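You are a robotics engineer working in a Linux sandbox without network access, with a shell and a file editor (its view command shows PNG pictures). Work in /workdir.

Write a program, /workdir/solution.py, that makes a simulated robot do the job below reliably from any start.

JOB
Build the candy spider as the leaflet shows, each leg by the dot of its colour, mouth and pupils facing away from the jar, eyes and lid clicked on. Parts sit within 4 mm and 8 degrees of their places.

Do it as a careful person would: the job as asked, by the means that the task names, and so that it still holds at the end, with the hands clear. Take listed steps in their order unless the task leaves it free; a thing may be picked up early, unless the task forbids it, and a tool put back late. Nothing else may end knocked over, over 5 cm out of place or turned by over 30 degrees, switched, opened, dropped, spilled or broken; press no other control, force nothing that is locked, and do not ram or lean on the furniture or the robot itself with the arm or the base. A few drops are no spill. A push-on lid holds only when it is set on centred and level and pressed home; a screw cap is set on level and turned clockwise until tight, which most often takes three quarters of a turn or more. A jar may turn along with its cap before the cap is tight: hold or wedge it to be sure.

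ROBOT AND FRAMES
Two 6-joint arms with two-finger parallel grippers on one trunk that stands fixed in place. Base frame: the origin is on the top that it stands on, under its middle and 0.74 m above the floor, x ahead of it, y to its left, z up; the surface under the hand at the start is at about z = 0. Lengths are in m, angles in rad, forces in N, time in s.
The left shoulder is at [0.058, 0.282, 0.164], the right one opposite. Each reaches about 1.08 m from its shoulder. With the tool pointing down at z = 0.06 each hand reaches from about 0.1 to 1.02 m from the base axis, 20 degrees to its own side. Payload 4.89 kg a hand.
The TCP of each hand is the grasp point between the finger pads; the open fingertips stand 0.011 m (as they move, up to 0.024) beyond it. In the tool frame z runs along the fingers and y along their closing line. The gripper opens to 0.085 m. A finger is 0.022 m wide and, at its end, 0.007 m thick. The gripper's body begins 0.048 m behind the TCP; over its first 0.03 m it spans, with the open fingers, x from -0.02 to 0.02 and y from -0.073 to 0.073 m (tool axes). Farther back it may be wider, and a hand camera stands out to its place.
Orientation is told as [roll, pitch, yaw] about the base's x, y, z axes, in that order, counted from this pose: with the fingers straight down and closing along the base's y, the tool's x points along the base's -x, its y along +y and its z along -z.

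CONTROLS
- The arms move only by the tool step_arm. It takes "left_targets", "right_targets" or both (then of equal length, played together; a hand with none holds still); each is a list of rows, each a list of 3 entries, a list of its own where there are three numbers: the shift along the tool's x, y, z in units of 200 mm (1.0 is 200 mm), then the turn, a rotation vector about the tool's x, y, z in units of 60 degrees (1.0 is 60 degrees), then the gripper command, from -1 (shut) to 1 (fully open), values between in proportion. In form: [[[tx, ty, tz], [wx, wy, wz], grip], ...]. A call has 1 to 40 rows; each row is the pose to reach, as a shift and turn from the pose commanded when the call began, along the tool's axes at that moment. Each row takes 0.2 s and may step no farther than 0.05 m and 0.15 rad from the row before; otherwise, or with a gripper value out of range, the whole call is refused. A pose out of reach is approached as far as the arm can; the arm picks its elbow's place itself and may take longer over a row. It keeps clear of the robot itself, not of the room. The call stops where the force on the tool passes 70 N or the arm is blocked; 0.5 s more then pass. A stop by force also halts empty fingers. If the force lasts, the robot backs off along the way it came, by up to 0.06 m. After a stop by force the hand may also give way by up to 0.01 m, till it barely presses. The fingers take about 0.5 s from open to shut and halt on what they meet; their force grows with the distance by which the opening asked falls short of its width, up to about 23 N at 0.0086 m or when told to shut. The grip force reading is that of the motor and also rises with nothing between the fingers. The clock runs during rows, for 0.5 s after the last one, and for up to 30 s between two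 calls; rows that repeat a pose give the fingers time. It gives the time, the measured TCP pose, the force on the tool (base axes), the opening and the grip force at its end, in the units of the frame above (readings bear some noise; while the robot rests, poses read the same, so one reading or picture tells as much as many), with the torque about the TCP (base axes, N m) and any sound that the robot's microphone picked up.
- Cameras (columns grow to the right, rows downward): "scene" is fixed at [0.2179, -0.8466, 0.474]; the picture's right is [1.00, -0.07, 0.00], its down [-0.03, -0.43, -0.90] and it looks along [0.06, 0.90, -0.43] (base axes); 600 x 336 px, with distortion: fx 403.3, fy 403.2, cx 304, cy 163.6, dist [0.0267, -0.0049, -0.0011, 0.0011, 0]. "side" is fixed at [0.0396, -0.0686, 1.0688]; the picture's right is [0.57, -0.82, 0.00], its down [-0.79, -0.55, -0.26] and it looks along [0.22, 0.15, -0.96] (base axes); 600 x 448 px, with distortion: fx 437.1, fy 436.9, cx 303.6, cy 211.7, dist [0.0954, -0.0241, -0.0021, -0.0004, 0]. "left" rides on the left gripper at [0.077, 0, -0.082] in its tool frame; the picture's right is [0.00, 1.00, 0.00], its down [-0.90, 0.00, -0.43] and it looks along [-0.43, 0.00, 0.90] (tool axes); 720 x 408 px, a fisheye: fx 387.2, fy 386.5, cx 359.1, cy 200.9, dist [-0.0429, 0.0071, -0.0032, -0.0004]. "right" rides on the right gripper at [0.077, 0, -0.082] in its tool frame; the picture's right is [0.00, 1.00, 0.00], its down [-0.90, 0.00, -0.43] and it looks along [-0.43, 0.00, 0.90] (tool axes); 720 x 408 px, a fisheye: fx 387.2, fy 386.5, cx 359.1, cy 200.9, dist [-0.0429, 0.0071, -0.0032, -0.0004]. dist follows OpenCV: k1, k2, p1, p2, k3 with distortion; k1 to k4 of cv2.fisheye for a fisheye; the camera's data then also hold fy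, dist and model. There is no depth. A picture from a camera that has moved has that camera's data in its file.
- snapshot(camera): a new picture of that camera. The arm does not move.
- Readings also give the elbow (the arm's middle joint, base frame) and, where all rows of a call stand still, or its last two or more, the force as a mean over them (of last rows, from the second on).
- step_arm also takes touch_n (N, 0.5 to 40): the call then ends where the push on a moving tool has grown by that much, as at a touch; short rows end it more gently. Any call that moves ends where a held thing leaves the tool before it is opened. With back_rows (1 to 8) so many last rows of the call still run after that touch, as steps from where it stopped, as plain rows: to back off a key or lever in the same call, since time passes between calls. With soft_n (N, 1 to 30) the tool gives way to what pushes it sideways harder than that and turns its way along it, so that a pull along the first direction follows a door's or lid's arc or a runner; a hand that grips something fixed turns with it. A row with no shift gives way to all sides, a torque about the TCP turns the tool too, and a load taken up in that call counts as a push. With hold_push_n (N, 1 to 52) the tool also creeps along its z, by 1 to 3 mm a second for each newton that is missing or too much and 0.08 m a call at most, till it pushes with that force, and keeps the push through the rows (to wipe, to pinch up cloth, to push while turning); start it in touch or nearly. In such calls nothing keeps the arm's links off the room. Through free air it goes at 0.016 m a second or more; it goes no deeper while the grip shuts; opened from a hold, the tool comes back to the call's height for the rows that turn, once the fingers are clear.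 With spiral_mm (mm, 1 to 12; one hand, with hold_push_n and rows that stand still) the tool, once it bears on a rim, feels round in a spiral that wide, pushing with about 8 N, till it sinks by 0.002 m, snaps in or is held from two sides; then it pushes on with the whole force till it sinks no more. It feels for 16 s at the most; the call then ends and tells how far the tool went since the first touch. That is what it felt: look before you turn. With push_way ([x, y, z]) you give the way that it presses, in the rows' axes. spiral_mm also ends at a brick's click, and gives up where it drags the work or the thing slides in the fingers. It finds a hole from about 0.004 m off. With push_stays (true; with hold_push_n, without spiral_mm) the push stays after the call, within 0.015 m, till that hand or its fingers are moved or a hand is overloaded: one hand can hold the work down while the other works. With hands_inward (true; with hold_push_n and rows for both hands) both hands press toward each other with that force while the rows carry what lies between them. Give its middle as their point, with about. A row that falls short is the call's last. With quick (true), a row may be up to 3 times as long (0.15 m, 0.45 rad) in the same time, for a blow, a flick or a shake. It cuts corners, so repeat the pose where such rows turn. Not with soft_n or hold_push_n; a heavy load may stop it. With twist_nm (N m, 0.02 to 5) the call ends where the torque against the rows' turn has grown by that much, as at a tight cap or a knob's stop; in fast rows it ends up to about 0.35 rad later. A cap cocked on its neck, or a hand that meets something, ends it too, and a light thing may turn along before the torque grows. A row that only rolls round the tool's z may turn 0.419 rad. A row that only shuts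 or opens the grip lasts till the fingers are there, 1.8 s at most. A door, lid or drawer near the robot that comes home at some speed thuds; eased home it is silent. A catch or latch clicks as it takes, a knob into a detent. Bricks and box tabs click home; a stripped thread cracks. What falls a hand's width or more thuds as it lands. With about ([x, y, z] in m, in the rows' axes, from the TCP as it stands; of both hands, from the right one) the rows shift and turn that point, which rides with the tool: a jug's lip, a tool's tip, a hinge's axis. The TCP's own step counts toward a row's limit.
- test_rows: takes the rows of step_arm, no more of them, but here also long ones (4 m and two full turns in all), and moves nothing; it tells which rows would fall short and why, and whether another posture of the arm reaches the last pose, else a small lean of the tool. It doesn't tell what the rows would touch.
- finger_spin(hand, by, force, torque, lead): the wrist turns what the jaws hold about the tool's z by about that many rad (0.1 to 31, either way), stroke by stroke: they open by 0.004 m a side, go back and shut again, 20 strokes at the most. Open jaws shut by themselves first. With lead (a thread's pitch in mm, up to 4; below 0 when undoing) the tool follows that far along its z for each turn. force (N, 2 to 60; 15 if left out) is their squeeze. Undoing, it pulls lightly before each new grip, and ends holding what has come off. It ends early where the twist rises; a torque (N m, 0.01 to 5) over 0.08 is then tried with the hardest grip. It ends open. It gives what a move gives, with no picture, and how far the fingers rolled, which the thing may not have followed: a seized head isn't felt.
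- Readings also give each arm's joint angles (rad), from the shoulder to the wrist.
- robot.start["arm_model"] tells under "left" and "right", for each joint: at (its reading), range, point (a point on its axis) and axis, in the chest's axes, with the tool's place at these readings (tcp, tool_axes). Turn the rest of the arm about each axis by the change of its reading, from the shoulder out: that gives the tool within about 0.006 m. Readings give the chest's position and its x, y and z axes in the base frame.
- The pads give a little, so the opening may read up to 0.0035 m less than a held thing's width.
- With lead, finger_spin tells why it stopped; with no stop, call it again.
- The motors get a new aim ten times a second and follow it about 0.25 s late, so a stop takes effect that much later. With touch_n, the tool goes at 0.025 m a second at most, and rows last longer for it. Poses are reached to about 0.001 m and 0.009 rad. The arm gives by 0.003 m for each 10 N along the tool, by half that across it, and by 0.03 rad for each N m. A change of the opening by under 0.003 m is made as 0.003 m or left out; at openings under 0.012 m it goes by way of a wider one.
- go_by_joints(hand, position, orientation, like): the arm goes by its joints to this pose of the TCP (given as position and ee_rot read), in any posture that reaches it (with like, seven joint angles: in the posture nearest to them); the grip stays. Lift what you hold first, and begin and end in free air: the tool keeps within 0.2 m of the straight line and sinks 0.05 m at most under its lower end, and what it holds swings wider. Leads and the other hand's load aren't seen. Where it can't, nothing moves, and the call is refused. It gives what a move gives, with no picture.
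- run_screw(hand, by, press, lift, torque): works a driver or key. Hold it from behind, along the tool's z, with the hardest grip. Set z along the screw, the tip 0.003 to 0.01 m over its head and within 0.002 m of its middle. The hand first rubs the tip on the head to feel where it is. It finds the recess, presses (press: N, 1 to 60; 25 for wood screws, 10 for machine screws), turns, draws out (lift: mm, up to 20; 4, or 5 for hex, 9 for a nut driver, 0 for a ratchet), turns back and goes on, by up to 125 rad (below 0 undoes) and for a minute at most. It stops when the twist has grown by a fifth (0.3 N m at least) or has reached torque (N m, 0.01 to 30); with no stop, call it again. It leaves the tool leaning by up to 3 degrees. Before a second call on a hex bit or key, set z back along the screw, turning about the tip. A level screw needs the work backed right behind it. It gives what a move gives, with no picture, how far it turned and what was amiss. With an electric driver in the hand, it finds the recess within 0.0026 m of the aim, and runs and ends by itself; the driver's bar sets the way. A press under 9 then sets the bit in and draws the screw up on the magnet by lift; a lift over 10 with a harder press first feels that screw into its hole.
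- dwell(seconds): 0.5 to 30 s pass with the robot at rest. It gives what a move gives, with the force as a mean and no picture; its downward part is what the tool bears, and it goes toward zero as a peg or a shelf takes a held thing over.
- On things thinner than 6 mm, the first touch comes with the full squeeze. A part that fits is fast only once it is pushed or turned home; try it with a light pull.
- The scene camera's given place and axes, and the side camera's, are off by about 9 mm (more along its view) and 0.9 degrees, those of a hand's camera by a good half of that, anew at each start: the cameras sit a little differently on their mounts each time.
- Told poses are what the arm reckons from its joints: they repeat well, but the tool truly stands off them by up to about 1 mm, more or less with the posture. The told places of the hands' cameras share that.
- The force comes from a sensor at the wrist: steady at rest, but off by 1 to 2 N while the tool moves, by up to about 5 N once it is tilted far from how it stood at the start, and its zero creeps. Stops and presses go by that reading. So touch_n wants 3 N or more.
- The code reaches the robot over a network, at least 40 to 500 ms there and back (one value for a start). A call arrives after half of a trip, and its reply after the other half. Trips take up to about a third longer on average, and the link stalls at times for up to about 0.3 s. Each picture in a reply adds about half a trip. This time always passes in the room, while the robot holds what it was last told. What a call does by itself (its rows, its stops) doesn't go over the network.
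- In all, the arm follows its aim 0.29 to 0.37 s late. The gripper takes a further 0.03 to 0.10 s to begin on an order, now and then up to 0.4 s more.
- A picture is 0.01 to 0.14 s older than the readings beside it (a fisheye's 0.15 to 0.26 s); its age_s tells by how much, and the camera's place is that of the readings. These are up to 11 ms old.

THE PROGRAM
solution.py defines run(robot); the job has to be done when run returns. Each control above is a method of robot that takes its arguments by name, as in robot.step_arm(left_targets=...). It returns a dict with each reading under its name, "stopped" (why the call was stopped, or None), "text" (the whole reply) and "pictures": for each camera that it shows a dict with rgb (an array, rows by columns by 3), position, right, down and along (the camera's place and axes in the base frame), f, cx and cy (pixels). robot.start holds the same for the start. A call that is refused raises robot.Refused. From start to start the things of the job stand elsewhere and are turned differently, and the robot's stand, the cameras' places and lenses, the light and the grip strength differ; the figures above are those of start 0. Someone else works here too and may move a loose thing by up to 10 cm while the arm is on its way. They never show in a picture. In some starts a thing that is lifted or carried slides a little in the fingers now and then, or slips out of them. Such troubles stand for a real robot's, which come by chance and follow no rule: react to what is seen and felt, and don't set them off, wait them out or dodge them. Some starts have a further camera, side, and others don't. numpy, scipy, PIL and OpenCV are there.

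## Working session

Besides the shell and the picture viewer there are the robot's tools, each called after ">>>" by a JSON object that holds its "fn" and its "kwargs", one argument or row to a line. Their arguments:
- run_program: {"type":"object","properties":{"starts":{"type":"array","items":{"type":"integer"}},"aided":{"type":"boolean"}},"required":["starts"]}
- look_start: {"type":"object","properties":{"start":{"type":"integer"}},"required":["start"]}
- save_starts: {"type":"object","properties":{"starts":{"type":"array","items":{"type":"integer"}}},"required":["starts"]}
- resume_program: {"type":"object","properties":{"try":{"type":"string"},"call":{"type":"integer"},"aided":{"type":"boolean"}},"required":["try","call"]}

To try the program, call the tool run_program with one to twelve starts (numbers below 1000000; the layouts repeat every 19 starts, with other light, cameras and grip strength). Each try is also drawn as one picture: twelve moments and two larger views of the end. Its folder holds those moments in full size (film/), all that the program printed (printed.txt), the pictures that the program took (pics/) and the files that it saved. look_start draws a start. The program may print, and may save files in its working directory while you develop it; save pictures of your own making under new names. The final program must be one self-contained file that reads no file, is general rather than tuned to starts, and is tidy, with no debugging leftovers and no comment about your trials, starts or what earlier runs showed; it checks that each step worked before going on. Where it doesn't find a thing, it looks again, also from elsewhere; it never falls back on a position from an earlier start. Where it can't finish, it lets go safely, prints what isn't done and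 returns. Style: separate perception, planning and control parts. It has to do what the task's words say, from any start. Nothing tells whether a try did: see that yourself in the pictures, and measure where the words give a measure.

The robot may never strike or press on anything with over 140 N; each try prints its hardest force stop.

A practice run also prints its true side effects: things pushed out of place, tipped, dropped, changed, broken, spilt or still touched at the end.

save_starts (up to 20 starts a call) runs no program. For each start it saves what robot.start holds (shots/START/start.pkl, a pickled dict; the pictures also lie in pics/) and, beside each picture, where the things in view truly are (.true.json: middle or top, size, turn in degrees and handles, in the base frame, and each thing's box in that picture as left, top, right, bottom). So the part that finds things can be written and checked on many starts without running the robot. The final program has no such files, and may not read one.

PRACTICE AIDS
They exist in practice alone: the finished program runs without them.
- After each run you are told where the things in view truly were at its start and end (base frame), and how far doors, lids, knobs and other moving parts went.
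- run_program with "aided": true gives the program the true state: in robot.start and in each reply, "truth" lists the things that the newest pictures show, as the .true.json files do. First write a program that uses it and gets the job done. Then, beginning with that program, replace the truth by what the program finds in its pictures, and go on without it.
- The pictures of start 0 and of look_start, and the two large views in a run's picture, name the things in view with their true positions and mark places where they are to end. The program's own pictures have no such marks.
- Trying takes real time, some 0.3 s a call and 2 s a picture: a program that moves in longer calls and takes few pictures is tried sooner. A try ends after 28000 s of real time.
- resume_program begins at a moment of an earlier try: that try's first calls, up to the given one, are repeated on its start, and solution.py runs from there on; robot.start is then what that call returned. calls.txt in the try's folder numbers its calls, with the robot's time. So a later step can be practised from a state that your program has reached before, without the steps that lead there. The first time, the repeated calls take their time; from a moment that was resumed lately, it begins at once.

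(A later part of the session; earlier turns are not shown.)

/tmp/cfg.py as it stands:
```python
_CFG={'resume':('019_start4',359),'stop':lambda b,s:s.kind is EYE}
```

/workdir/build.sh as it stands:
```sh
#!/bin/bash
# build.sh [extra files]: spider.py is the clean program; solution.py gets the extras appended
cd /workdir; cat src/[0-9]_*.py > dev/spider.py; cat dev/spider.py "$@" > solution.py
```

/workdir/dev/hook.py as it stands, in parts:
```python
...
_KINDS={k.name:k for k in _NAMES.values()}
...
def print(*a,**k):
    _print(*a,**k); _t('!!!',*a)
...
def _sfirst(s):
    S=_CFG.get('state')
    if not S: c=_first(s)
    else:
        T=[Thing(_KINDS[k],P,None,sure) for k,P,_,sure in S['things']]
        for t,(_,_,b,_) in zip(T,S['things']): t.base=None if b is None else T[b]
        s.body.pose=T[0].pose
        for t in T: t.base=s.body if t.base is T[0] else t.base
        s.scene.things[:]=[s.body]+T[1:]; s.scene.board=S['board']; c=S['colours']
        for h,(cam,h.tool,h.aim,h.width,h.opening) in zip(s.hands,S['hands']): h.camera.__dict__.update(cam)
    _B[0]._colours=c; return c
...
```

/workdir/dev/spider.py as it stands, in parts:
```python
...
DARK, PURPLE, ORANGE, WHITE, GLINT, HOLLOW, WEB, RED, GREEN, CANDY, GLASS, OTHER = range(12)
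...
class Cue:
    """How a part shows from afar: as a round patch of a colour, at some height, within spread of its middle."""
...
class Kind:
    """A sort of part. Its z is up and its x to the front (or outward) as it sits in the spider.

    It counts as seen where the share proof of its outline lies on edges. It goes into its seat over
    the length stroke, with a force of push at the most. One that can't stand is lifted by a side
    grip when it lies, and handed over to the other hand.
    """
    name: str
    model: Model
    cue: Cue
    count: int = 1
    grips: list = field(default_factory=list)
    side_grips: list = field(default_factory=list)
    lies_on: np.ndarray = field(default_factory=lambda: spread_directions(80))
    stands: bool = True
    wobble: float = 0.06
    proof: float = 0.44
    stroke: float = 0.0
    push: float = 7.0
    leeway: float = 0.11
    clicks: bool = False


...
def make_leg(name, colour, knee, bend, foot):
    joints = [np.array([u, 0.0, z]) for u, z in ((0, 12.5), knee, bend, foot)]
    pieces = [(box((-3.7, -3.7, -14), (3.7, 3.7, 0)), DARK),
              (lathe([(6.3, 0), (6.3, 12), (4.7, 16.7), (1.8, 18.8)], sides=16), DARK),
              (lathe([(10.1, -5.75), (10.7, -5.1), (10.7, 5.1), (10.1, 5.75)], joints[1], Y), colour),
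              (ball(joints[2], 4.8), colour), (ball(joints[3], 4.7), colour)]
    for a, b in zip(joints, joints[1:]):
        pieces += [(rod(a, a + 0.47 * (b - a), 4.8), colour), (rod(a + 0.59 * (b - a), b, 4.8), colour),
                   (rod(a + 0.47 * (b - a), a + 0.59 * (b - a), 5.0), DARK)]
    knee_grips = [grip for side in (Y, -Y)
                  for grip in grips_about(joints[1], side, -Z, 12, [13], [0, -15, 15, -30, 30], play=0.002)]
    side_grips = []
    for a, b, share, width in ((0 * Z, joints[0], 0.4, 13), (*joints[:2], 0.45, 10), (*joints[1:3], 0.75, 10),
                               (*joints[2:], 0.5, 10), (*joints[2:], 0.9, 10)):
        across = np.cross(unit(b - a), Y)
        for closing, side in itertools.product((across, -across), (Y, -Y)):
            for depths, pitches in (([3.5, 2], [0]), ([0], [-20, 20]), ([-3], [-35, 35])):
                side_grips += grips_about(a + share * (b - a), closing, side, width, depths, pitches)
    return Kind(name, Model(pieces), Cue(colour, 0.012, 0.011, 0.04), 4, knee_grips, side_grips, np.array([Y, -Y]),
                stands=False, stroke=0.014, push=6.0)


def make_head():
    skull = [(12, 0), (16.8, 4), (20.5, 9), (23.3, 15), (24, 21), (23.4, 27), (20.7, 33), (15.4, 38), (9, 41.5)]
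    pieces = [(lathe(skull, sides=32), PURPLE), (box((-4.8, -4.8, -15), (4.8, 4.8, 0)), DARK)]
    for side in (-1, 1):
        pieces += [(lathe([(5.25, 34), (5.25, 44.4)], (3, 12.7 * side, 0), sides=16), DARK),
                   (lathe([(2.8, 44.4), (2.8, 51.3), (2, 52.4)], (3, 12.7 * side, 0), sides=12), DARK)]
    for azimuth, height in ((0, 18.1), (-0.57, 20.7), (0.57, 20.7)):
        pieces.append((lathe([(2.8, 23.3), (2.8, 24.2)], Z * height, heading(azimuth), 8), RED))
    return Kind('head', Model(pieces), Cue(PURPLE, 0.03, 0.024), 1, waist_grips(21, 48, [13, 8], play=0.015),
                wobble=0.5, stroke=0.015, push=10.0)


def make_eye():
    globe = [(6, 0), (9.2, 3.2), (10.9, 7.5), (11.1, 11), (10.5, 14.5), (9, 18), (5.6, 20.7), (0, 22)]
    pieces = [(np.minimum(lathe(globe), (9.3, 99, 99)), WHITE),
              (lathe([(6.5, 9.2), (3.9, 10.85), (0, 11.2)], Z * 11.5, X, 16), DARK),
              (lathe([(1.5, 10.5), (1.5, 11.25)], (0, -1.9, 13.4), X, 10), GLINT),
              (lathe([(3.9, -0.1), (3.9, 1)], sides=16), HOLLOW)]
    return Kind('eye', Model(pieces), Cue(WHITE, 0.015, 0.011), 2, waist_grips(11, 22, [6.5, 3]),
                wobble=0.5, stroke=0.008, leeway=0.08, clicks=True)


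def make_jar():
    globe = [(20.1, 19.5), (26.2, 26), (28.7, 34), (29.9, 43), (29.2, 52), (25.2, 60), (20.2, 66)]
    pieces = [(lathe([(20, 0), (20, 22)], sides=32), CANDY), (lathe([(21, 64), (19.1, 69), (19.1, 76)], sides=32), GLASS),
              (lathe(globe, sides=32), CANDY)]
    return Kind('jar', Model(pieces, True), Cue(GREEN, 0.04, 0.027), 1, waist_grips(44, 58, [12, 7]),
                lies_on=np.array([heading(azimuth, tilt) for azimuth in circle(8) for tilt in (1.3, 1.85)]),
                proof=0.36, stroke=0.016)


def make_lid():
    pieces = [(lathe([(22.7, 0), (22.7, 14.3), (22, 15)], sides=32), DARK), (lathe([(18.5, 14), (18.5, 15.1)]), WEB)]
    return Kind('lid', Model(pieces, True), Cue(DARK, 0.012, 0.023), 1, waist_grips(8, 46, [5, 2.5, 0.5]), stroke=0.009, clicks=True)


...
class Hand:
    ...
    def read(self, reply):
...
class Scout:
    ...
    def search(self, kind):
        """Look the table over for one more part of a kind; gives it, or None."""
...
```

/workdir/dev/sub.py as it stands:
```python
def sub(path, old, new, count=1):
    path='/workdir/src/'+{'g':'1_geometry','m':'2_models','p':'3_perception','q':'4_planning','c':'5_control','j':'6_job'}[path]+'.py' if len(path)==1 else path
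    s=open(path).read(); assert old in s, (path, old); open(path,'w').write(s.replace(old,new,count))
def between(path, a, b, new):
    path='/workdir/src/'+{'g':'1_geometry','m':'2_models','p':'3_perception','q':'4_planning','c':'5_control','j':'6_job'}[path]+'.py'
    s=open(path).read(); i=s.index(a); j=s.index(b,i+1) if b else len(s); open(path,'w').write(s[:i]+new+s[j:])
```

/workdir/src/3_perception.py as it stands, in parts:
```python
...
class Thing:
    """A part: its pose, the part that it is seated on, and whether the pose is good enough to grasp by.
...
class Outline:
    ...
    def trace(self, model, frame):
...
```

View /workdir/v/o.png

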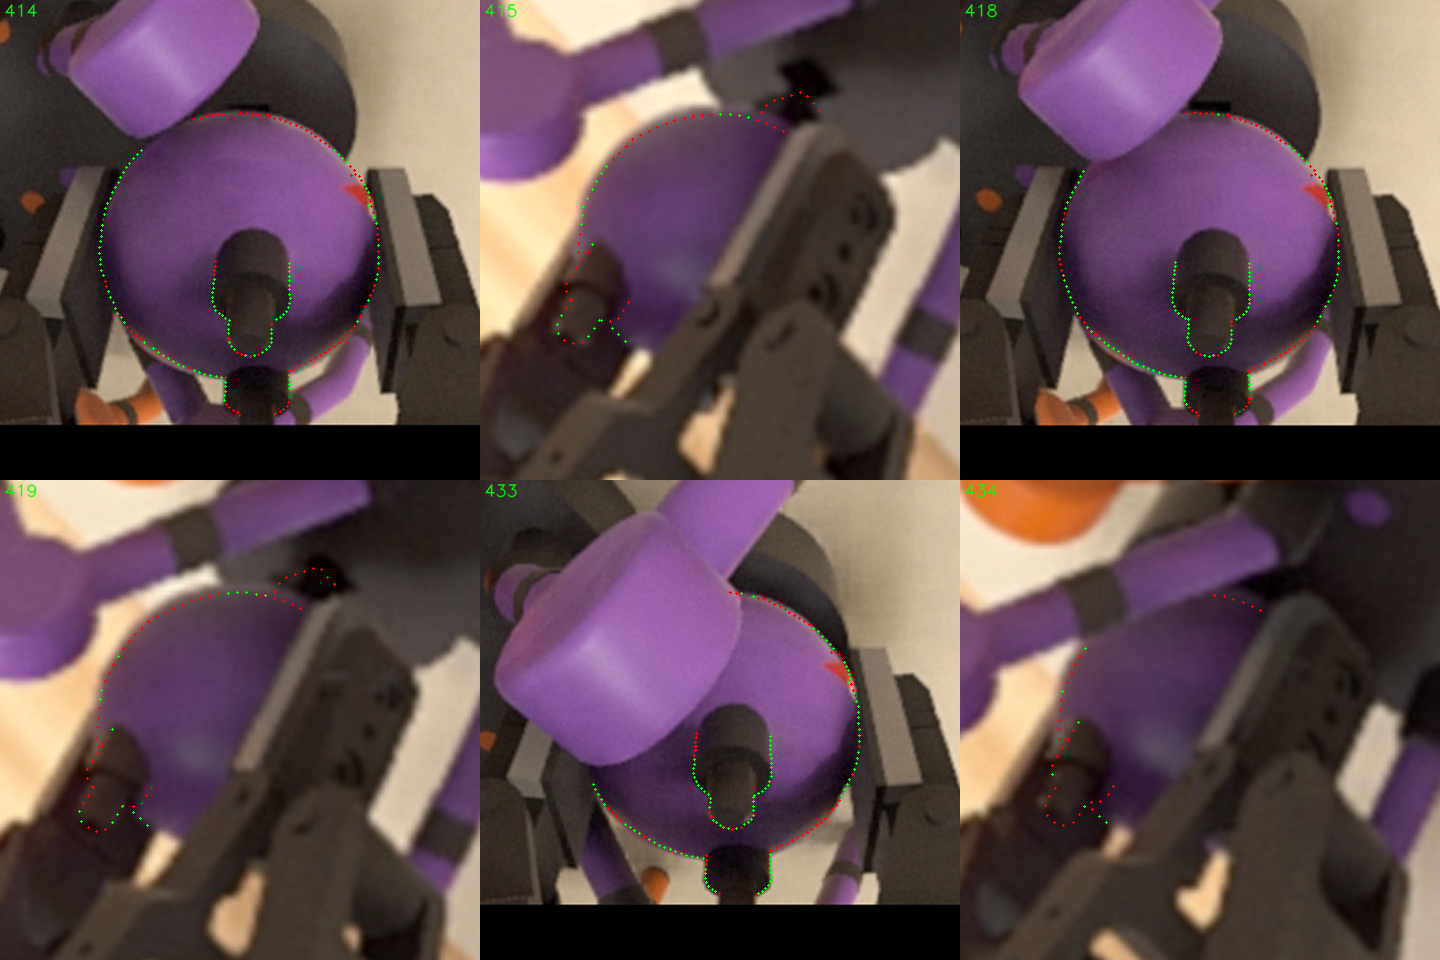

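```bash
cd /workdir && ./py - <<'EOF'
from sub import *
sub('m',"    count: int = 1\n","")
sub('m',"Cue(colour, 0.012, 0.011, 0.04), 4, ","Cue(colour, 0.012, 0.011, 0.04), ")
sub('m',"Cue(PURPLE, 0.03, 0.024), 1, ","Cue(PURPLE, 0.03, 0.024), ")
sub('m',"Cue(WHITE, 0.015, 0.011), 2, ","Cue(WHITE, 0.015, 0.011), ")
sub('m',"Cue(GREEN, 0.04, 0.027), 1, ","Cue(GREEN, 0.04, 0.027), ")
sub('m',"Cue(DARK, 0.012, 0.023), 1, ","Cue(DARK, 0.012, 0.023), ")
sub('/workdir/dev/hook.py',"Thing(_KINDS[k],P,None,sure)","Thing(_KINDS[k],P,None,sure)")
EOF
echo "_CFG={'resume':('019_start14',269)}" > /tmp/cfg.py; ./build.sh /tmp/cfg.py dev/hook.py; ./py dev/t_re.py
```

```text
019_start4 367 head 103 ['l17/17>103', 'l58/45>0', 'seat'] 1.9
019_start11 325 head 103 ['l2/2>103', 'l58/45>0', 'seat'] 2.1
019_start14 275 purple leg 90 ['hand'] 0.2
019_start14 515 eye 168 ['l3/3>168', 'l18/60>90', 'l30/60>0', 'seat'] 5.2
019_start14 543 eye 89 ['l14/14>89', 'l29/60>0', 'seat'] 7.0
019_start8 387 eye 136 ['l16/30>90', 'l30/60>0', 'seat'] 2.2
```

>>> {"fn": "resume_program", "kwargs": {
  "try": "019_start14",
  "call": 269,
  "aided": true
}}

```text
start 14: the program ran to its end; ended at 1306 s after 241 calls; force stops 0; side effects: none; picture: runs/021_start14/film.png
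truly, at the start (base frame, m): spider body middle [0.318, -0.06, 0.017], turned -90.0 degrees; long spider leg middle [0.214, 0.17, 0.051], turned 90.0 degrees; short spider leg middle [0.214, -0.28, 0.044], turned -90.0 degrees; short spider leg middle [0.274, -0.28, 0.044], turned -90.0 degrees; long spider leg middle [0.274, 0.17, 0.051], turned 90.0 degrees; long spider leg middle [0.334, 0.17, 0.051], turned 90.0 degrees; short spider leg middle [0.334, -0.28, 0.044], turned -90.0 degrees; short spider leg middle [0.394, -0.28, 0.044], turned -90.0 degrees; long spider leg middle [0.394, 0.17, 0.051], turned 90.0 degrees; spider head middle [0.153, 0.248, 0.034], turned 66.0 degrees; globe jar middle [0.446, -0.434, 0.044], turned 149.0 degrees; googly eye middle [0.328, 0.418, 0.011], turned 68.0 degrees; googly eye middle [0.45, 0.285, 0.017], turned 77.0 degrees; cobweb lid middle [0.281, -0.418, 0.014], turned -70.0 degrees; candy spider leaflet middle [0.596, -0.104, 0.133], turned -90.0 degrees; spider board middle [0.324, -0.06, 0.014], turned -90.0 degrees
truly, at the end (base frame, m): spider body middle [0.319, -0.06, 0.017], turned -90.0 degrees; long spider leg middle [0.239, -0.008, 0.051], turned 141.0 degrees; short spider leg middle [0.283, 0.01, 0.044], turned 107.0 degrees; short spider leg middle [0.283, -0.13, 0.044], turned -107.0 degrees; long spider leg middle [0.368, -0.112, 0.051], turned -39.0 degrees; long spider leg middle [0.368, -0.008, 0.051], turned 39.0 degrees; short spider leg middle [0.325, -0.13, 0.044], turned -73.0 degrees; short spider leg middle [0.326, 0.01, 0.044], turned 73.0 degrees; long spider leg middle [0.24, -0.113, 0.051], turned -141.0 degrees; spider head middle [0.24, -0.06, 0.046], turned -90.0 degrees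; globe jar middle [0.383, -0.06, 0.05], turned -61.0 degrees; googly eye middle [0.237, -0.047, 0.083], turned -89.0 degrees; googly eye middle [0.237, -0.073, 0.083], turned -91.0 degrees; cobweb lid middle [0.383, -0.06, 0.087], turned -79.0 degrees
```

```bash
cd /workdir && grep -E '^== |lower short|!!!|choose|handover|locate|END' runs/021_start14/trace.txt | cut -c1-230
```

```text
== purple leg at 141 degrees (call 269, 264s)
  locate purple leg [271, 273, 275] at [0.0948 0.0537 0.0061] tilt 90 s0.69 m1.03 ERR [0.8 1.7 0.1] yaw -0.2 tilt 90.2/90 1.4s
  choose purple leg of 1: None 0.0s
  handover left cl [-0.79  0.    0.61] po [ 0.21 -0.94  0.27] at [0.011 0.023 0.027] open 0.034 goal [0.304 0.077 0.083] tilt 45 | right cl [0. 1. 0.] po [ 0.  0. -1.] at [0.036 0.    0.071] open 0.036 goal [ 0.274 -0.036  0.028] 
  lower short -0.3 2.4s
== purple leg at -141 degrees (call 310, 327s)
  choose purple leg of 1: left cl [0. 1. 0.] po [ 0.  0. -1.] at [0.036 0.    0.071] open 0.036 goal [ 0.274 -0.084  0.028] tilt 0 0.0s
  lower short -0.6 2.7s
== head (call 332, 361s)
  locate head [336, 338, 340] at [0.1535 0.2481 0.0336] tilt 0 s0.58 m0.95 ERR [ 0.5  0.1 -0.4] yaw 0.8 tilt 0.2/0 1.1s
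  choose head of 1: left cl [0.97 0.26 0.  ] po [-0.07  0.25 -0.97] at [ 0.001 -0.002  0.029] open 0.072 goal [ 0.24  -0.06   0.028] tilt 0 1.6s
  lower short 1.2 3.1s
== left eye (call 368, 410s)
  locate eye [372, 374, 377, 380] at [0.4524 0.2771 0.0204] tilt 76 s0.07 m-0.38 ERR [77.4 37.1  3.4] yaw -81.5 tilt 75.6/0 0.6s
  locate eye [372, 374, 377, 380] at [0.3747 0.2402 0.0171] tilt 0 s0.69 m1.02 ERR [-0.3  0.2  0.1] yaw 0.9 tilt 0.1/0 0.4s
  locate eye [372, 374, 377, 380] at [0.5252 0.1678 0.011 ] tilt 0 s0.00 m0.04 ERR [150.2 -72.2  -6. ] yaw -118.7 tilt 0.0/0 0.2s
  locate eye [382, 384, 386, 389] at [0.3747 0.24   0.0172] tilt 0 s0.68 m1.00 ERR [-0.3 -0.   0.2] yaw 1.0 tilt 0.2/0 0.7s
  choose eye of 1: left cl [-0.97  0.26  0.  ] po [ 0.  0. -1.] at [0.    0.    0.028] open 0.046 goal [ 0.237 -0.073  0.073] tilt 0 0.1s
  lower short 1.5 2.8s
  locate eye [412, 414, 417] at [ 0.2373 -0.0734  0.0846] tilt 0 s0.72 m1.13 ERR [ 0.3 -0.4  0.6] yaw -0.0 tilt 0.0/0 0.5s
== right eye (call 423, 510s)
  locate eye [427, 429, 431, 434] at [0.3276 0.4182 0.011 ] tilt 168 s0.75 m1.01 ERR [-0.4  0.2 -0. ] yaw -179.4 tilt 168.4/168 0.6s
  choose eye of 1: None 0.0s
  handover None | None 0.0s
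  choose eye of 60: None 0.0s
  choose eye of 39: left cl [-0.92 -0.38  0.  ] po [ 0.19 -0.46  0.87] at [-0.004  0.01  -0.007] open 0.046 goal [0.434 0.331 0.02 ] tilt 90 0.4s
  lower short 4.2 3.0s
== right eye (call 446, 551s)
  locate eye [449, 451, 453, 456] at [0.4331 0.3201 0.0167] tilt 91 s0.72 m1.06 ERR [ 0.1  0.1 -0.3] yaw 86.9 tilt 91.3/90 0.7s
  locate eye [449, 451, 453, 456] at [0.3691 0.3864 0.0151] tilt 88 s0.19 m0.19 ERR [-63.9  66.4  -1.9] yaw -105.0 tilt 87.9/90 0.4s
  choose eye of 1: None 0.0s
  handover None | None 0.0s
  choose eye of 60: left cl [-0.96 -0.29  0.  ] po [ 0.21 -0.68 -0.71] at [-0.004  0.014  0.026] open 0.046 goal [0.434 0.32  0.009] tilt 0 2.1s
  lower short 4.8 2.7s
== right eye (call 468, 596s)
  locate eye [471, 473, 475, 478] at [0.4347 0.3203 0.0171] tilt 0 s0.68 m0.98 ERR [-0.3  0.3  0.1] yaw -1.0 tilt 0.1/0 0.6s
  locate eye [471, 473, 475, 478] at [0.3608 0.388  0.025 ] tilt 81 s0.20 m0.20 ERR [-74.2  68.    8. ] yaw 42.2 tilt 81.1/0 0.4s
  locate eye [471, 473, 475, 478] at [0.5107 0.3031 0.0196] tilt 69 s0.22 m0.22 ERR [ 75.7 -16.9   2.6] yaw 152.4 tilt 68.8/0 0.4s
  choose eye of 1: left cl [0.97 0.26 0.  ] po [ 0.  0. -1.] at [0.    0.    0.028] open 0.046 goal [ 0.236 -0.048  0.072] tilt 1 0.1s
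  lower short 1.2 2.8s
  locate eye [499, 501, 503] at [ 0.2373 -0.0474  0.0846] tilt 0 s0.69 m0.95 ERR [ 0.3 -0.4  0.6] yaw -3.9 tilt 0.0/0 0.5s
END 510 678s
```

```bash
cd /workdir && ./build.sh dev/hook.py && rm -rf /tmp/src_v3 && cp -r src /tmp/src_v3 && cat > dev/check.py <<'EOF'
"""summary of traces: check.py RUNPREFIX"""
import sys,glob,re
for d in sorted(glob.glob(f'/workdir/runs/{sys.argv[1]}*'),key=lambda d:int(d.split('start')[1])):
    T=open(d+'/trace.txt').read().splitlines(); out=[]; cur=None
    for l in T:
        if l.startswith('== '): cur=[l[3:].split(' (')[0].replace(' degrees','').replace(' leg at ',''),re.search(r'call (\d+)',l)[1],0,[]]; out.append(cur)
        elif 'lower short' in l and cur: cur[2]+=1
        elif l.startswith('!!!') and cur: cur[3].append(l[4:].split(': ',1)[-1])
        elif l.startswith('  choose') and 'of 1:' not in l and 'of 12:' not in l and 'None' not in l and cur: cur[3].append('rest'+re.search(r'tilt (\d+)',l)[1])
        elif l.startswith('  handover') and 'None' not in l and cur: cur[3].append('handover')
        elif l.startswith('Traceback'): out.append(['CRASH','',0,[]])
    print(d.split('/')[-1],T[-1],'|','; '.join(f'{n}#{c}'+(f' x{k}' if k>1 else '')+(f' {m}' if m else '') for n,c,k,m in out if k!=1 or m))
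EOF
./py dev/check.py 019
```

```text
019_start4 END 427 610s | purple39#200 ['the purple leg left the fingers']; purple39#225 ['handover']; purple-141#303 ['the purple leg left the fingers']; purple-141#326 ['handover']; head#359 ['there is no way to take the head']; head#367 ['there is no way to take the head']; head#373 ['there is no way to take the head']; head#379 ['there is no way to take the head']; head#385 ['there is no way to take the head']; head#391 ['there is no way to take the head']; head#398 ['there is no way to take the head']; head#405 ['there is no way to take the head']; head#412 ['there is no way to take the head']; head#419 ['there is no way to take the head', 'head, left eye, right eye.']
019_start8 END 473 677s | head#288 ['rest0']; right eye#387 ['there is no way to take the eye']; right eye#397 ['there is no way to take the eye']; right eye#407 ['rest0']
019_start11 END 394 564s | head#290 ['the head is no longer where it was']; head#304 ['there is no way to take the head']; head#319 ['there is no way to take the head']; head#325 ['there is no way to take the head']; head#331 ['there is no way to take the head']; head#337 ['there is no way to take the head']; head#344 ['there is no way to take the head']; head#350 ['there is no way to take the head']; head#356 ['there is no way to take the head']; head#362 ['there is no way to take the head', 'head, left eye, right eye.']
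019_start14 END 599 1177s | purple141#244 ['the purple leg left the fingers']; purple141#269 ['there is no way to take the purple leg']; purple141#269 ['there is no way to take the purple leg']; purple141#275 ['there is no way to take the purple leg']; purple141#283 ['there is no way to take the purple leg']; purple141#293 ['there is no way to take the purple leg']; purple141#300 ['there is no way to take the purple leg']; purple141#307 ['there is no way to take the purple leg']; purple141#314 ['there is no way to take the purple leg']; purple141#321 ['there is no way to take the purple leg']; purple-141#328 ['there is no way to take the purple leg']; purple-141#335 ['there is no way to take the purple leg']; purple-141#341 ['there is no way to take the purple leg']; purple-141#349 ['there is no way to take the purple leg']; purple-141#356 ['there is no way to take the purple leg']; purple-141#364 ['there is no way to take the purple leg']; purple-141#374 ['there is no way to take the purple leg']; purple-141#381 ['there is no way to take the purple leg']; purple-141#388 ['there is no way to take the purple leg']; purple-141#395 ['there is no way to take the purple leg']; right eye#487 ['rest85', 'the eye left the fingers']; right eye#515 ['there is no way to take the eye']; right eye#515 ['rest85']; right eye#534 ['there is no way to take the eye']; right eye#543 ['there is no way to take the eye']; right eye#552 ['there is no way to take the eye']; right eye#561 ['there is no way to take the eye']; right eye#570 ['there is no way to take the eye']; right eye#579 ['there is no way to take the eye']; right eye#588 ['there is no way to take the eye', 'purple leg at 141 degrees, purple leg at -141 degrees, right eye.']
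019_start15 END 429 612s | jar#53 ['the jar left the fingers']
```

>>> {"fn": "run_program", "kwargs": {
  "starts": [6,7,10,17,18,30,32,35],
  "aided": true
}}

```text
start 6: the program ran to its end; ended at 75 s after 36 calls; force stops 0; side effects: none; picture: runs/022_start6/film.png
truly, at the start (base frame, m): spider body middle [0.368, -0.01, 0.017], turned -90.0 degrees; long spider leg middle [0.264, 0.22, 0.051], turned 90.0 degrees; short spider leg middle [0.264, -0.23, 0.044], turned -90.0 degrees; short spider leg middle [0.324, -0.23, 0.044], turned -90.0 degrees; long spider leg middle [0.324, 0.22, 0.051], turned 90.0 degrees; long spider leg middle [0.384, 0.22, 0.051], turned 90.0 degrees; short spider leg middle [0.384, -0.23, 0.044], turned -90.0 degrees; short spider leg middle [0.444, -0.23, 0.044], turned -90.0 degrees; long spider leg middle [0.444, 0.22, 0.051], turned 90.0 degrees; spider head middle [0.203, 0.344, 0.034], turned -54.0 degrees; globe jar middle [0.518, -0.314, 0.044], turned 123.0 degrees; googly eye middle [0.384, 0.32, 0.017], turned -134.0 degrees; googly eye middle [0.498, 0.249, 0.017], turned -107.0 degrees; cobweb lid middle [0.329, -0.419, 0.014], turned -177.0 degrees; candy spider leaflet middle [0.644, -0.01, 0.133], turned -90.0 degrees; spider board middle [0.374, -0.01, 0.014], turned -90.0 degrees
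truly, at the end (base frame, m): spider body middle [0.409, -0.092, 0.017], turned -84.0 degrees; long spider leg middle [0.264, 0.22, 0.051], turned 90.0 degrees; short spider leg middle [0.264, -0.23, 0.044], turned -90.0 degrees; short spider leg middle [0.324, -0.23, 0.044], turned -90.0 degrees; long spider leg middle [0.324, 0.22, 0.051], turned 90.0 degrees; long spider leg middle [0.384, 0.22, 0.051], turned 90.0 degrees; short spider leg middle [0.384, -0.23, 0.044], turned -90.0 degrees; short spider leg middle [0.444, -0.23, 0.044], turned -90.0 degrees; long spider leg middle [0.444, 0.22, 0.051], turned 90.0 degrees; spider head middle [0.203, 0.344, 0.034], turned -54.0 degrees; globe jar middle [0.518, -0.314, 0.044], turned 123.0 degrees; googly eye middle [0.384, 0.32, 0.017], turned -134.0 degrees; googly eye middle [0.498, 0.249, 0.017], turned -107.0 degrees; cobweb lid middle [0.329, -0.419, 0.014], turned -177.0 degrees
Nothing is built: the right camera doesn't show the body's dots.

start 7: the program ran to its end; ended at 987 s after 423 calls; force stops 0; side effects: none; picture: runs/022_start7/film.png
truly, at the start (base frame, m): spider body middle [0.368, -0.01, 0.017], turned -90.0 degrees; long spider leg middle [0.264, 0.22, 0.051], turned 90.0 degrees; short spider leg middle [0.264, -0.23, 0.044], turned -90.0 degrees; short spider leg middle [0.324, -0.23, 0.044], turned -90.0 degrees; long spider leg middle [0.324, 0.22, 0.051], turned 90.0 degrees; long spider leg middle [0.384, 0.22, 0.051], turned 90.0 degrees; short spider leg middle [0.384, -0.23, 0.044], turned -90.0 degrees; short spider leg middle [0.444, -0.23, 0.044], turned -90.0 degrees; long spider leg middle [0.444, 0.22, 0.051], turned 90.0 degrees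; spider head middle [0.223, 0.354, 0.04], turned 61.0 degrees; globe jar middle [0.504, -0.349, 0.044], turned 130.0 degrees; googly eye middle [0.396, 0.412, 0.017], turned -23.0 degrees; googly eye middle [0.491, 0.328, 0.017], turned 132.0 degrees; cobweb lid middle [0.306, -0.429, 0.014], turned 55.0 degrees; candy spider leaflet middle [0.644, -0.01, 0.133], turned -90.0 degrees; spider board middle [0.374, -0.01, 0.014], turned -90.0 degrees
truly, at the end (base frame, m): spider body middle [0.369, -0.01, 0.017], turned -90.0 degrees; long spider leg middle [0.29, 0.042, 0.051], turned 141.0 degrees; short spider leg middle [0.332, 0.06, 0.044], turned 107.0 degrees; short spider leg middle [0.333, -0.08, 0.044], turned -107.0 degrees; long spider leg middle [0.418, -0.062, 0.051], turned -39.0 degrees; long spider leg middle [0.418, 0.043, 0.051], turned 39.0 degrees; short spider leg middle [0.376, -0.08, 0.044], turned -73.0 degrees; short spider leg middle [0.375, 0.06, 0.044], turned 73.0 degrees; long spider leg middle [0.29, -0.062, 0.051], turned -141.0 degrees; spider head middle [0.29, -0.01, 0.046], turned -90.0 degrees; globe jar middle [0.432, -0.01, 0.05], turned 144.0 degrees; googly eye middle [0.287, 0.003, 0.083], turned -89.0 degrees; googly eye middle [0.287, -0.023, 0.083], turned -89.0 degrees; cobweb lid middle [0.433, -0.01, 0.087], turned 76.0 degrees

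start 10: the program ran to its end; ended at 1121 s after 457 calls; force stops 0; side effects: none; picture: runs/022_start10/film.png
truly, at the start (base frame, m): spider body middle [0.318, -0.06, 0.017], turned -90.0 degrees; long spider leg middle [0.214, 0.17, 0.051], turned 90.0 degrees; short spider leg middle [0.214, -0.28, 0.044], turned -90.0 degrees; short spider leg middle [0.274, -0.28, 0.044], turned -90.0 degrees; long spider leg middle [0.274, 0.17, 0.051], turned 90.0 degrees; long spider leg middle [0.334, 0.17, 0.051], turned 90.0 degrees; short spider leg middle [0.334, -0.28, 0.044], turned -90.0 degrees; short spider leg middle [0.394, -0.28, 0.044], turned -90.0 degrees; long spider leg middle [0.394, 0.17, 0.051], turned 90.0 degrees; spider head middle [0.229, 0.268, 0.04], turned -38.0 degrees; globe jar middle [0.378, -0.377, 0.044], turned -109.0 degrees; googly eye middle [0.301, 0.304, 0.017], turned 111.0 degrees; googly eye middle [0.438, 0.333, 0.017], turned -18.0 degrees; cobweb lid middle [0.25, -0.419, 0.014], turned -112.0 degrees; candy spider leaflet middle [0.594, -0.06, 0.133], turned -90.0 degrees; spider board middle [0.324, -0.06, 0.014], turned -90.0 degrees
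truly, at the end (base frame, m): spider body middle [0.319, -0.06, 0.017], turned -90.0 degrees; long spider leg middle [0.24, -0.008, 0.051], turned 141.0 degrees; short spider leg middle [0.283, 0.01, 0.044], turned 107.0 degrees; short spider leg middle [0.283, -0.13, 0.044], turned -107.0 degrees; long spider leg middle [0.368, -0.112, 0.051], turned -39.0 degrees; long spider leg middle [0.369, -0.008, 0.051], turned 39.0 degrees; short spider leg middle [0.325, -0.13, 0.044], turned -73.0 degrees; short spider leg middle [0.325, 0.01, 0.044], turned 73.0 degrees; long spider leg middle [0.24, -0.112, 0.051], turned -141.0 degrees; spider head middle [0.24, -0.06, 0.046], turned -90.0 degrees; globe jar middle [0.383, -0.06, 0.05], turned -34.0 degrees; googly eye middle [0.237, -0.073, 0.083], turned -90.0 degrees; googly eye middle [0.237, -0.047, 0.083], turned -91.0 degrees; cobweb lid middle [0.382, -0.06, 0.087], turned -16.0 degrees
right eye: the part doesn't sit in its place
right eye: there is no way to take the eye

start 17: the program ran to its end; ended at 980 s after 402 calls; force stops 0; side effects: none; picture: runs/022_start17/film.png
truly, at the start (base frame, m): spider body middle [0.368, -0.06, 0.017], turned -90.0 degrees; long spider leg middle [0.264, 0.17, 0.051], turned 90.0 degrees; short spider leg middle [0.264, -0.28, 0.044], turned -90.0 degrees; short spider leg middle [0.324, -0.28, 0.044], turned -90.0 degrees; long spider leg middle [0.324, 0.17, 0.051], turned 90.0 degrees; long spider leg middle [0.384, 0.17, 0.051], turned 90.0 degrees; short spider leg middle [0.384, -0.28, 0.044], turned -90.0 degrees; short spider leg middle [0.444, -0.28, 0.044], turned -90.0 degrees; long spider leg middle [0.444, 0.17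, 0.051], turned 90.0 degrees; spider head middle [0.283, 0.353, 0.04], turned 119.0 degrees; globe jar middle [0.452, -0.382, 0.044], turned 146.0 degrees; googly eye middle [0.401, 0.327, 0.017], turned 144.0 degrees; googly eye middle [0.458, 0.277, 0.017], turned -95.0 degrees; cobweb lid middle [0.329, -0.384, 0.014], turned -84.0 degrees; candy spider leaflet middle [0.646, 0.015, 0.133], turned -90.0 degrees; spider board middle [0.374, -0.06, 0.014], turned -90.0 degrees
truly, at the end (base frame, m): spider body middle [0.369, -0.06, 0.017], turned -90.0 degrees; long spider leg middle [0.29, -0.007, 0.051], turned 141.0 degrees; short spider leg middle [0.333, 0.01, 0.044], turned 107.0 degrees; short spider leg middle [0.333, -0.13, 0.044], turned -107.0 degrees; long spider leg middle [0.418, -0.112, 0.051], turned -39.0 degrees; long spider leg middle [0.418, -0.008, 0.051], turned 39.0 degrees; short spider leg middle [0.376, -0.13, 0.044], turned -73.0 degrees; short spider leg middle [0.376, 0.009, 0.044], turned 73.0 degrees; long spider leg middle [0.289, -0.112, 0.051], turned -141.0 degrees; spider head middle [0.29, -0.06, 0.046], turned -90.0 degrees; globe jar middle [0.433, -0.06, 0.05], turned 101.0 degrees; googly eye middle [0.287, -0.047, 0.083], turned -90.0 degrees; googly eye middle [0.287, -0.073, 0.083], turned -90.0 degrees; cobweb lid middle [0.433, -0.06, 0.086], turned -108.0 degrees

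start 18: the program ran to its end; ended at 1103 s after 444 calls; force stops 0; side effects: none; picture: runs/022_start18/film.png
truly, at the start (base frame, m): spider body middle [0.368, 0.04, 0.017], turned -90.0 degrees; long spider leg middle [0.264, 0.27, 0.051], turned 90.0 degrees; short spider leg middle [0.264, -0.18, 0.044], turned -90.0 degrees; short spider leg middle [0.324, -0.18, 0.044], turned -90.0 degrees; long spider leg middle [0.324, 0.27, 0.051], turned 90.0 degrees; long spider leg middle [0.384, 0.27, 0.051], turned 90.0 degrees; short spider leg middle [0.384, -0.18, 0.044], turned -90.0 degrees; short spider leg middle [0.444, -0.18, 0.044], turned -90.0 degrees; long spider leg middle [0.444, 0.27, 0.051], turned 90.0 degrees; spider head middle [0.136, 0.287, 0.034], turned 129.0 degrees; globe jar middle [0.436, -0.389, 0.044], turned 162.0 degrees; googly eye middle [0.426, 0.354, 0.017], turned -50.0 degrees; googly eye middle [0.488, 0.319, 0.017], turned 14.0 degrees; cobweb lid middle [0.32, -0.272, 0.014], turned 134.0 degrees; candy spider leaflet middle [0.644, 0.04, 0.133], turned -90.0 degrees; spider board middle [0.374, 0.04, 0.014], turned -90.0 degrees
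truly, at the end (base frame, m): spider body middle [0.369, 0.04, 0.017], turned -90.0 degrees; long spider leg middle [0.29, 0.092, 0.051], turned 141.0 degrees; short spider leg middle [0.333, 0.11, 0.044], turned 107.0 degrees; short spider leg middle [0.333, -0.03, 0.044], turned -107.0 degrees; long spider leg middle [0.419, -0.012, 0.051], turned -39.0 degrees; long spider leg middle [0.419, 0.092, 0.051], turned 39.0 degrees; short spider leg middle [0.375, -0.03, 0.044], turned -73.0 degrees; short spider leg middle [0.375, 0.11, 0.044], turned 73.0 degrees; long spider leg middle [0.29, -0.012, 0.051], turned -141.0 degrees; spider head middle [0.29, 0.04, 0.046], turned -91.0 degrees; globe jar middle [0.433, 0.04, 0.05], turned -141.0 degrees; googly eye middle [0.287, 0.027, 0.083], turned -92.0 degrees; googly eye middle [0.287, 0.053, 0.083], turned -91.0 degrees; cobweb lid middle [0.432, 0.04, 0.087], turned -178.0 degrees
lid: the right hand fell short of its aim

start 30: the program ran to its end; ended at 1153 s after 482 calls; force stops 0; side effects: none; picture: runs/022_start30/film.png
truly, at the start (base frame, m): spider body middle [0.318, -0.06, 0.017], turned -90.0 degrees; long spider leg middle [0.214, 0.17, 0.051], turned 90.0 degrees; short spider leg middle [0.214, -0.28, 0.044], turned -90.0 degrees; short spider leg middle [0.274, -0.28, 0.044], turned -90.0 degrees; long spider leg middle [0.274, 0.17, 0.051], turned 90.0 degrees; long spider leg middle [0.334, 0.17, 0.051], turned 90.0 degrees; short spider leg middle [0.334, -0.28, 0.044], turned -90.0 degrees; short spider leg middle [0.394, -0.28, 0.044], turned -90.0 degrees; long spider leg middle [0.394, 0.17, 0.051], turned 90.0 degrees; spider head middle [0.183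, 0.32, 0.04], turned 165.0 degrees; globe jar middle [0.308, -0.557, 0.03], turned 33.0 degrees; googly eye middle [0.325, 0.325, 0.017], turned -170.0 degrees; googly eye middle [0.408, 0.328, 0.017], turned 143.0 degrees; cobweb lid middle [0.265, -0.382, 0.014], turned -17.0 degrees; candy spider leaflet middle [0.597, -0.089, 0.133], turned -90.0 degrees; spider board middle [0.324, -0.06, 0.014], turned -90.0 degrees
truly, at the end (base frame, m): spider body middle [0.319, -0.06, 0.017], turned -90.0 degrees; long spider leg middle [0.239, -0.008, 0.051], turned 141.0 degrees; short spider leg middle [0.283, 0.01, 0.044], turned 107.0 degrees; short spider leg middle [0.283, -0.13, 0.044], turned -107.0 degrees; long spider leg middle [0.369, -0.112, 0.051], turned -39.0 degrees; long spider leg middle [0.369, -0.008, 0.051], turned 39.0 degrees; short spider leg middle [0.326, -0.13, 0.044], turned -73.0 degrees; short spider leg middle [0.325, 0.01, 0.044], turned 73.0 degrees; long spider leg middle [0.239, -0.112, 0.051], turned -141.0 degrees; spider head middle [0.24, -0.06, 0.046], turned -90.0 degrees; globe jar middle [0.321, -0.618, 0.029], turned -161.0 degrees; googly eye middle [0.237, -0.047, 0.083], turned -90.0 degrees; googly eye middle [0.237, -0.073, 0.083], turned -88.0 degrees; cobweb lid middle [0.265, -0.382, 0.014], turned -17.0 degrees
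jar: no jar is to be found
left eye: the fingers met something on their way to the eye
Not done: jar, lid.

start 32: the program ran to its end; ended at 987 s after 421 calls; force stops 0; side effects: none; picture: runs/022_start32/film.png
truly, at the start (base frame, m): spider body middle [0.368, -0.11, 0.017], turned -90.0 degrees; long spider leg middle [0.264, 0.12, 0.051], turned 90.0 degrees; short spider leg middle [0.264, -0.33, 0.044], turned -90.0 degrees; short spider leg middle [0.324, -0.33, 0.044], turned -90.0 degrees; long spider leg middle [0.324, 0.12, 0.051], turned 90.0 degrees; long spider leg middle [0.384, 0.12, 0.051], turned 90.0 degrees; short spider leg middle [0.384, -0.33, 0.044], turned -90.0 degrees; short spider leg middle [0.444, -0.33, 0.044], turned -90.0 degrees; long spider leg middle [0.444, 0.12, 0.051], turned 90.0 degrees; spider head middle [0.222, 0.243, 0.04], turned 162.0 degrees; globe jar middle [0.487, -0.487, 0.044], turned 149.0 degrees; googly eye middle [0.387, 0.225, 0.017], turned 165.0 degrees; googly eye middle [0.444, 0.382, 0.011], turned -170.0 degrees; cobweb lid middle [0.288, -0.495, 0.014], turned 5.0 degrees; candy spider leaflet middle [0.644, -0.11, 0.133], turned -90.0 degrees; spider board middle [0.374, -0.11, 0.014], turned -90.0 degrees
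truly, at the end (base frame, m): spider body middle [0.368, -0.11, 0.017], turned -90.0 degrees; long spider leg middle [0.289, -0.058, 0.051], turned 141.0 degrees; short spider leg middle [0.332, -0.04, 0.044], turned 107.0 degrees; short spider leg middle [0.332, -0.18, 0.044], turned -107.0 degrees; long spider leg middle [0.418, -0.162, 0.051], turned -39.0 degrees; long spider leg middle [0.418, -0.057, 0.051], turned 39.0 degrees; short spider leg middle [0.375, -0.179, 0.044], turned -73.0 degrees; short spider leg middle [0.374, -0.04, 0.044], turned 73.0 degrees; long spider leg middle [0.289, -0.163, 0.051], turned -141.0 degrees; spider head middle [0.289, -0.11, 0.046], turned -90.0 degrees; globe jar middle [0.432, -0.109, 0.05], turned -129.0 degrees; googly eye middle [0.287, -0.123, 0.083], turned -90.0 degrees; googly eye middle [0.286, -0.098, 0.083], turned -90.0 degrees; cobweb lid middle [0.432, -0.109, 0.086], turned -159.0 degrees

start 35: the program ran to its end; ended at 1136 s after 468 calls; force stops 0; side effects: none; picture: runs/022_start35/film.png
truly, at the start (base frame, m): spider body middle [0.318, -0.01, 0.017], turned -90.0 degrees; long spider leg middle [0.214, 0.22, 0.051], turned 90.0 degrees; short spider leg middle [0.214, -0.23, 0.044], turned -90.0 degrees; short spider leg middle [0.274, -0.23, 0.044], turned -90.0 degrees; long spider leg middle [0.274, 0.22, 0.051], turned 90.0 degrees; long spider leg middle [0.334, 0.22, 0.051], turned 90.0 degrees; short spider leg middle [0.334, -0.23, 0.044], turned -90.0 degrees; short spider leg middle [0.394, -0.23, 0.044], turned -90.0 degrees; long spider leg middle [0.394, 0.22, 0.051], turned 90.0 degrees; spider head middle [0.056, 0.231, 0.034], turned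 -9.0 degrees; globe jar middle [0.448, -0.248, 0.044], turned -9.0 degrees; googly eye middle [0.301, 0.431, 0.011], turned 50.0 degrees; googly eye middle [0.405, 0.393, 0.017], turned -14.0 degrees; cobweb lid middle [0.26, -0.314, 0.014], turned -81.0 degrees; candy spider leaflet middle [0.594, -0.01, 0.133], turned -90.0 degrees; spider board middle [0.324, -0.01, 0.014], turned -90.0 degrees
truly, at the end (base frame, m): spider body middle [0.319, -0.01, 0.017], turned -90.0 degrees; long spider leg middle [0.239, 0.042, 0.051], turned 141.0 degrees; short spider leg middle [0.283, 0.06, 0.044], turned 106.0 degrees; short spider leg middle [0.283, -0.08, 0.044], turned -107.0 degrees; long spider leg middle [0.369, -0.062, 0.051], turned -39.0 degrees; long spider leg middle [0.368, 0.042, 0.051], turned 39.0 degrees; short spider leg middle [0.325, -0.08, 0.044], turned -73.0 degrees; short spider leg middle [0.325, 0.06, 0.044], turned 73.0 degrees; long spider leg middle [0.24, -0.063, 0.051], turned -141.0 degrees; spider head middle [0.24, -0.01, 0.046], turned -90.0 degrees; globe jar middle [0.383, -0.01, 0.05], turned 146.0 degrees; googly eye middle [0.237, 0.003, 0.083], turned -90.0 degrees; googly eye middle [0.237, -0.023, 0.083], turned -90.0 degrees; cobweb lid middle [0.383, -0.01, 0.086], turned -45.0 degrees
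```

```bash
cd /workdir; ./py dev/check.py 022; cut -c1-200 runs/022_start6/trace.txt | head -60; grep -n -m40 -E 'locate|^==|!!!' runs/022_start30/trace.txt | cut -c1-200
```

```text
022_start6 END 36 49s | 
022_start7 END 423 640s | head#285 ['rest0']
022_start10 END 457 777s | right eye#369 ["the part doesn't sit in its place"]; right eye#404 ['there is no way to take the eye']
022_start17 END 402 677s | 
022_start18 END 444 734s | lid#80 ['the right hand fell short of its aim']; head#304 ['rest0']
022_start30 END 482 744s | jar#51 ['no jar is to be found']; orange-107#150 x3; left eye#352 ['the fingers met something on their way to the eye']; right eye#416 ['rest0']; right eye#438 ['jar, lid.']
022_start32 END 421 682s | right eye#357 ['rest0']
022_start35 END 468 713s | head#317 ['rest0']
    #1 r n16 t4 [ 0.3602 -0.4702  0.33  ] F [ 0.3 -0.2 -0.7] w 0.0853   
    #2 l n9 t7 [0.4542 0.4202 0.3201] F [ 0.6 -0.4  0.2] w 0.0853   
    #4 l n13 t10 [0.4342 0.14   0.3198] F [1.  0.5 0.4] w 0.0853   
    #6 l n12 t14 [0.1741 0.1003 0.3194] F [1.  0.2 0.8] w 0.0853   
    #8 l n15 t18 [0.2643 0.4203 0.3197] F [ 0.6 -0.7  0.1] w 0.0853   
    #10 l n7 t20 [0.3603 0.4704 0.3303] F [ 0.1 -0.6  0.3] w 0.0853   
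    #11 r n8 t23 [ 0.4543 -0.4199  0.3197] F [-0.2 -1.3 -1.2] w 0.0853   
    #13 r n13 t27 [ 0.4345 -0.1403  0.3207] F [-0.1 -1.6 -0.9] w 0.0853   
    #15 r n12 t30 [ 0.1747 -0.1001  0.3199] F [ 0.3 -1.2 -0.9] w 0.0853   
    #17 r n15 t34 [ 0.2644 -0.4206  0.3201] F [ 0.  -0.5 -0.6] w 0.0853   
  locate body [5] at [ 0.3685 -0.0124  0.017 ] tilt 0 s0.87 m1.78 ERR [ 0.5 -2.4  0. ] yaw 0.4 tilt 0.1/0 0.2s
    #19 r n23 t41 [0.3479 0.0978 0.1659] F [-0.4 -0.5 -0.1] w 0.0853   
    #21 r n10 t44 [ 0.3484 -0.1225  0.1656] F [-0.5 -0.3 -0.4] w 0.0853   
    #23 r n7 t46 [ 0.4087 -0.0123  0.0989] F [-0.1 -0.7 -0.1] w 0.0853   
    #25 r n8 t49 [ 0.2534 -0.0124  0.1797] F [-0.3  0.6  0.5] w 0.0853   
    #27 r n21 t54 [ 0.3945 -0.0457  0.1215] F [-1.2  0.9  0.9] w 0.0853   
    #29 r n9 t57 [0.314  0.0032 0.1273] F [ 1.  -0.1 -0.5] w 0.0853   
    #31 r n24 t63 [0.385  0.0191 0.1226] F [-0.2  0.3 -0.7] w 0.0853   
    #32 r n4 t65 [0.3942 0.0205 0.1212] F [ 0.1 -0.2 -0.9] w 0.0853   
    #34 r n7 t68 [ 0.3144 -0.0281  0.1266] F [-0.3  0.5  0.7] w 0.0853   
!!! Nothing is built: the right camera doesn't show the body's dots.
    #36 r n27 t75 [ 0.3601 -0.4704  0.3292] F [-0.5  0.1 -0.4] w 0.0853   
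END 36 49s
11:  locate body [14] at [ 0.3215 -0.0568  0.0167] tilt 0 s0.85 m1.36 ERR [ 3.5  3.2 -0.3] yaw 0.2 tilt 0.1/0 0.2s
30:  locate jar [18, 12, 14] at [ 0.3078 -0.559   0.0277] tilt 70 s0.70 m0.97 ERR [-0.2 -2.  -2.3] tilt 70.5/73 1.5s
31:  locate lid [18, 12, 14] at [ 0.2639 -0.3822  0.0136] tilt 0 s0.85 m1.12 ERR [-1.1 -0.2 -0.4] tilt 0.0/0 0.7s
32:  locate head [9, 7, 16] at [0.1827 0.3198 0.0396] tilt 0 s0.66 m0.95 ERR [-0.3 -0.2 -0.4] yaw -2.7 tilt 0.0/0 1.5s
33:  locate eye [3, 9, 5] at [0.3243 0.3239 0.0164] tilt 103 s0.61 m0.90 ERR [-0.7 -1.1 -0.6] yaw 67.8 tilt 103.2/0 1.0s
34:  locate eye [3, 5, 9] at [0.4077 0.3264 0.0176] tilt 96 s0.64 m0.90 ERR [-0.3 -1.6  0.6] yaw 66.6 tilt 96.0/0 0.8s
35:== jar (call 51, 74s)
40:  locate jar [54, 56, 58] at [ 0.3132 -0.5756  0.0265] tilt 92 s0.21 m0.14 ERR [-7.8 42.4 -2.5] tilt 92.4/90 1.5s
81:!!! jar: no jar is to be found
82:== orange leg at -73 degrees (call 130, 177s)
107:== orange leg at -107 degrees (call 150, 206s)
158:== orange leg at 73 degrees (call 189, 259s)
185:== orange leg at 107 degrees (call 211, 293s)
212:== purple leg at 39 degrees (call 233, 328s)
239:== purple leg at -39 degrees (call 255, 363s)
265:== purple leg at 141 degrees (call 276, 397s)
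292:== purple leg at -141 degrees (call 298, 430s)
320:== head (call 321, 472s)
328:  locate head [326, 328, 331] at [0.1832 0.3196 0.0396] tilt 0 s0.57 m0.91 ERR [ 0.2 -0.4 -0.4] yaw 0.2 tilt 0.0/0 0.9s
354:== left eye (call 352, 524s)
364:  locate eye [357, 359, 362, 365] at [0.3253 0.3248 0.0172] tilt 0 s0.64 m0.79 ERR [ 0.3 -0.2  0.2] yaw -1.6 tilt 0.1/0 0.7s
372:!!! left eye: the fingers met something on their way to the eye
373:== left eye (call 371, 554s)
380:  locate eye [374, 376, 379, 381] at [0.4084 0.3278 0.0173] tilt 0 s0.67 m0.93 ERR [ 0.4 -0.2  0.3] yaw 1.4 tilt 0.0/0 0.6s
381:  locate eye [374, 376, 379, 381] at [0.3193 0.277  0.017 ] tilt 0 s0.12 m0.16 ERR [ -5.7 -48.    0. ] yaw 129.1 tilt 0.0/0 0.4s
382:  locate eye [374, 376, 379, 381] at [0.4291 0.3832 0.0114] tilt 0 s0.19 m0.23 ERR [21.1 55.2 -5.6] yaw 71.5 tilt 0.0/0 0.5s
418:  locate eye [405, 407, 410] at [ 0.237  -0.0723  0.0849] tilt 0 s0.75 m1.14 ERR [-0.  -0.3  0.9] yaw 0.2 tilt 0.0/0 0.5s
426:== right eye (call 416, 630s)
435:  locate eye [420, 422, 425, 428] at [0.3252 0.3248 0.0171] tilt 0 s0.64 m0.93 ERR [ 0.2 -0.2  0.1] yaw -1.5 tilt 0.1/0 0.8s
436:  locate eye [420, 422, 425, 428] at [0.4139 0.3498 0.0199] tilt 115 s0.14 m0.14 ERR [88.9 24.8  2.9] yaw -72.4 tilt 115.4/0 0.9s
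451:== right eye (call 438, 670s)
459:  locate eye [441, 443, 446, 449] at [0.4343 0.3197 0.0172] tilt 0 s0.60 m0.92 ERR [ 0.3 -0.3  0.2] yaw 0.2 tilt 0.1/0 0.8s
490:  locate eye [470, 472, 475] at [ 0.2374 -0.048   0.0848] tilt 0 s0.73 m1.11 ERR [-0.6 -0.   0.8] yaw -0.1 tilt 0.0/0 0.6s
499:!!! Not done: jar, lid.
```

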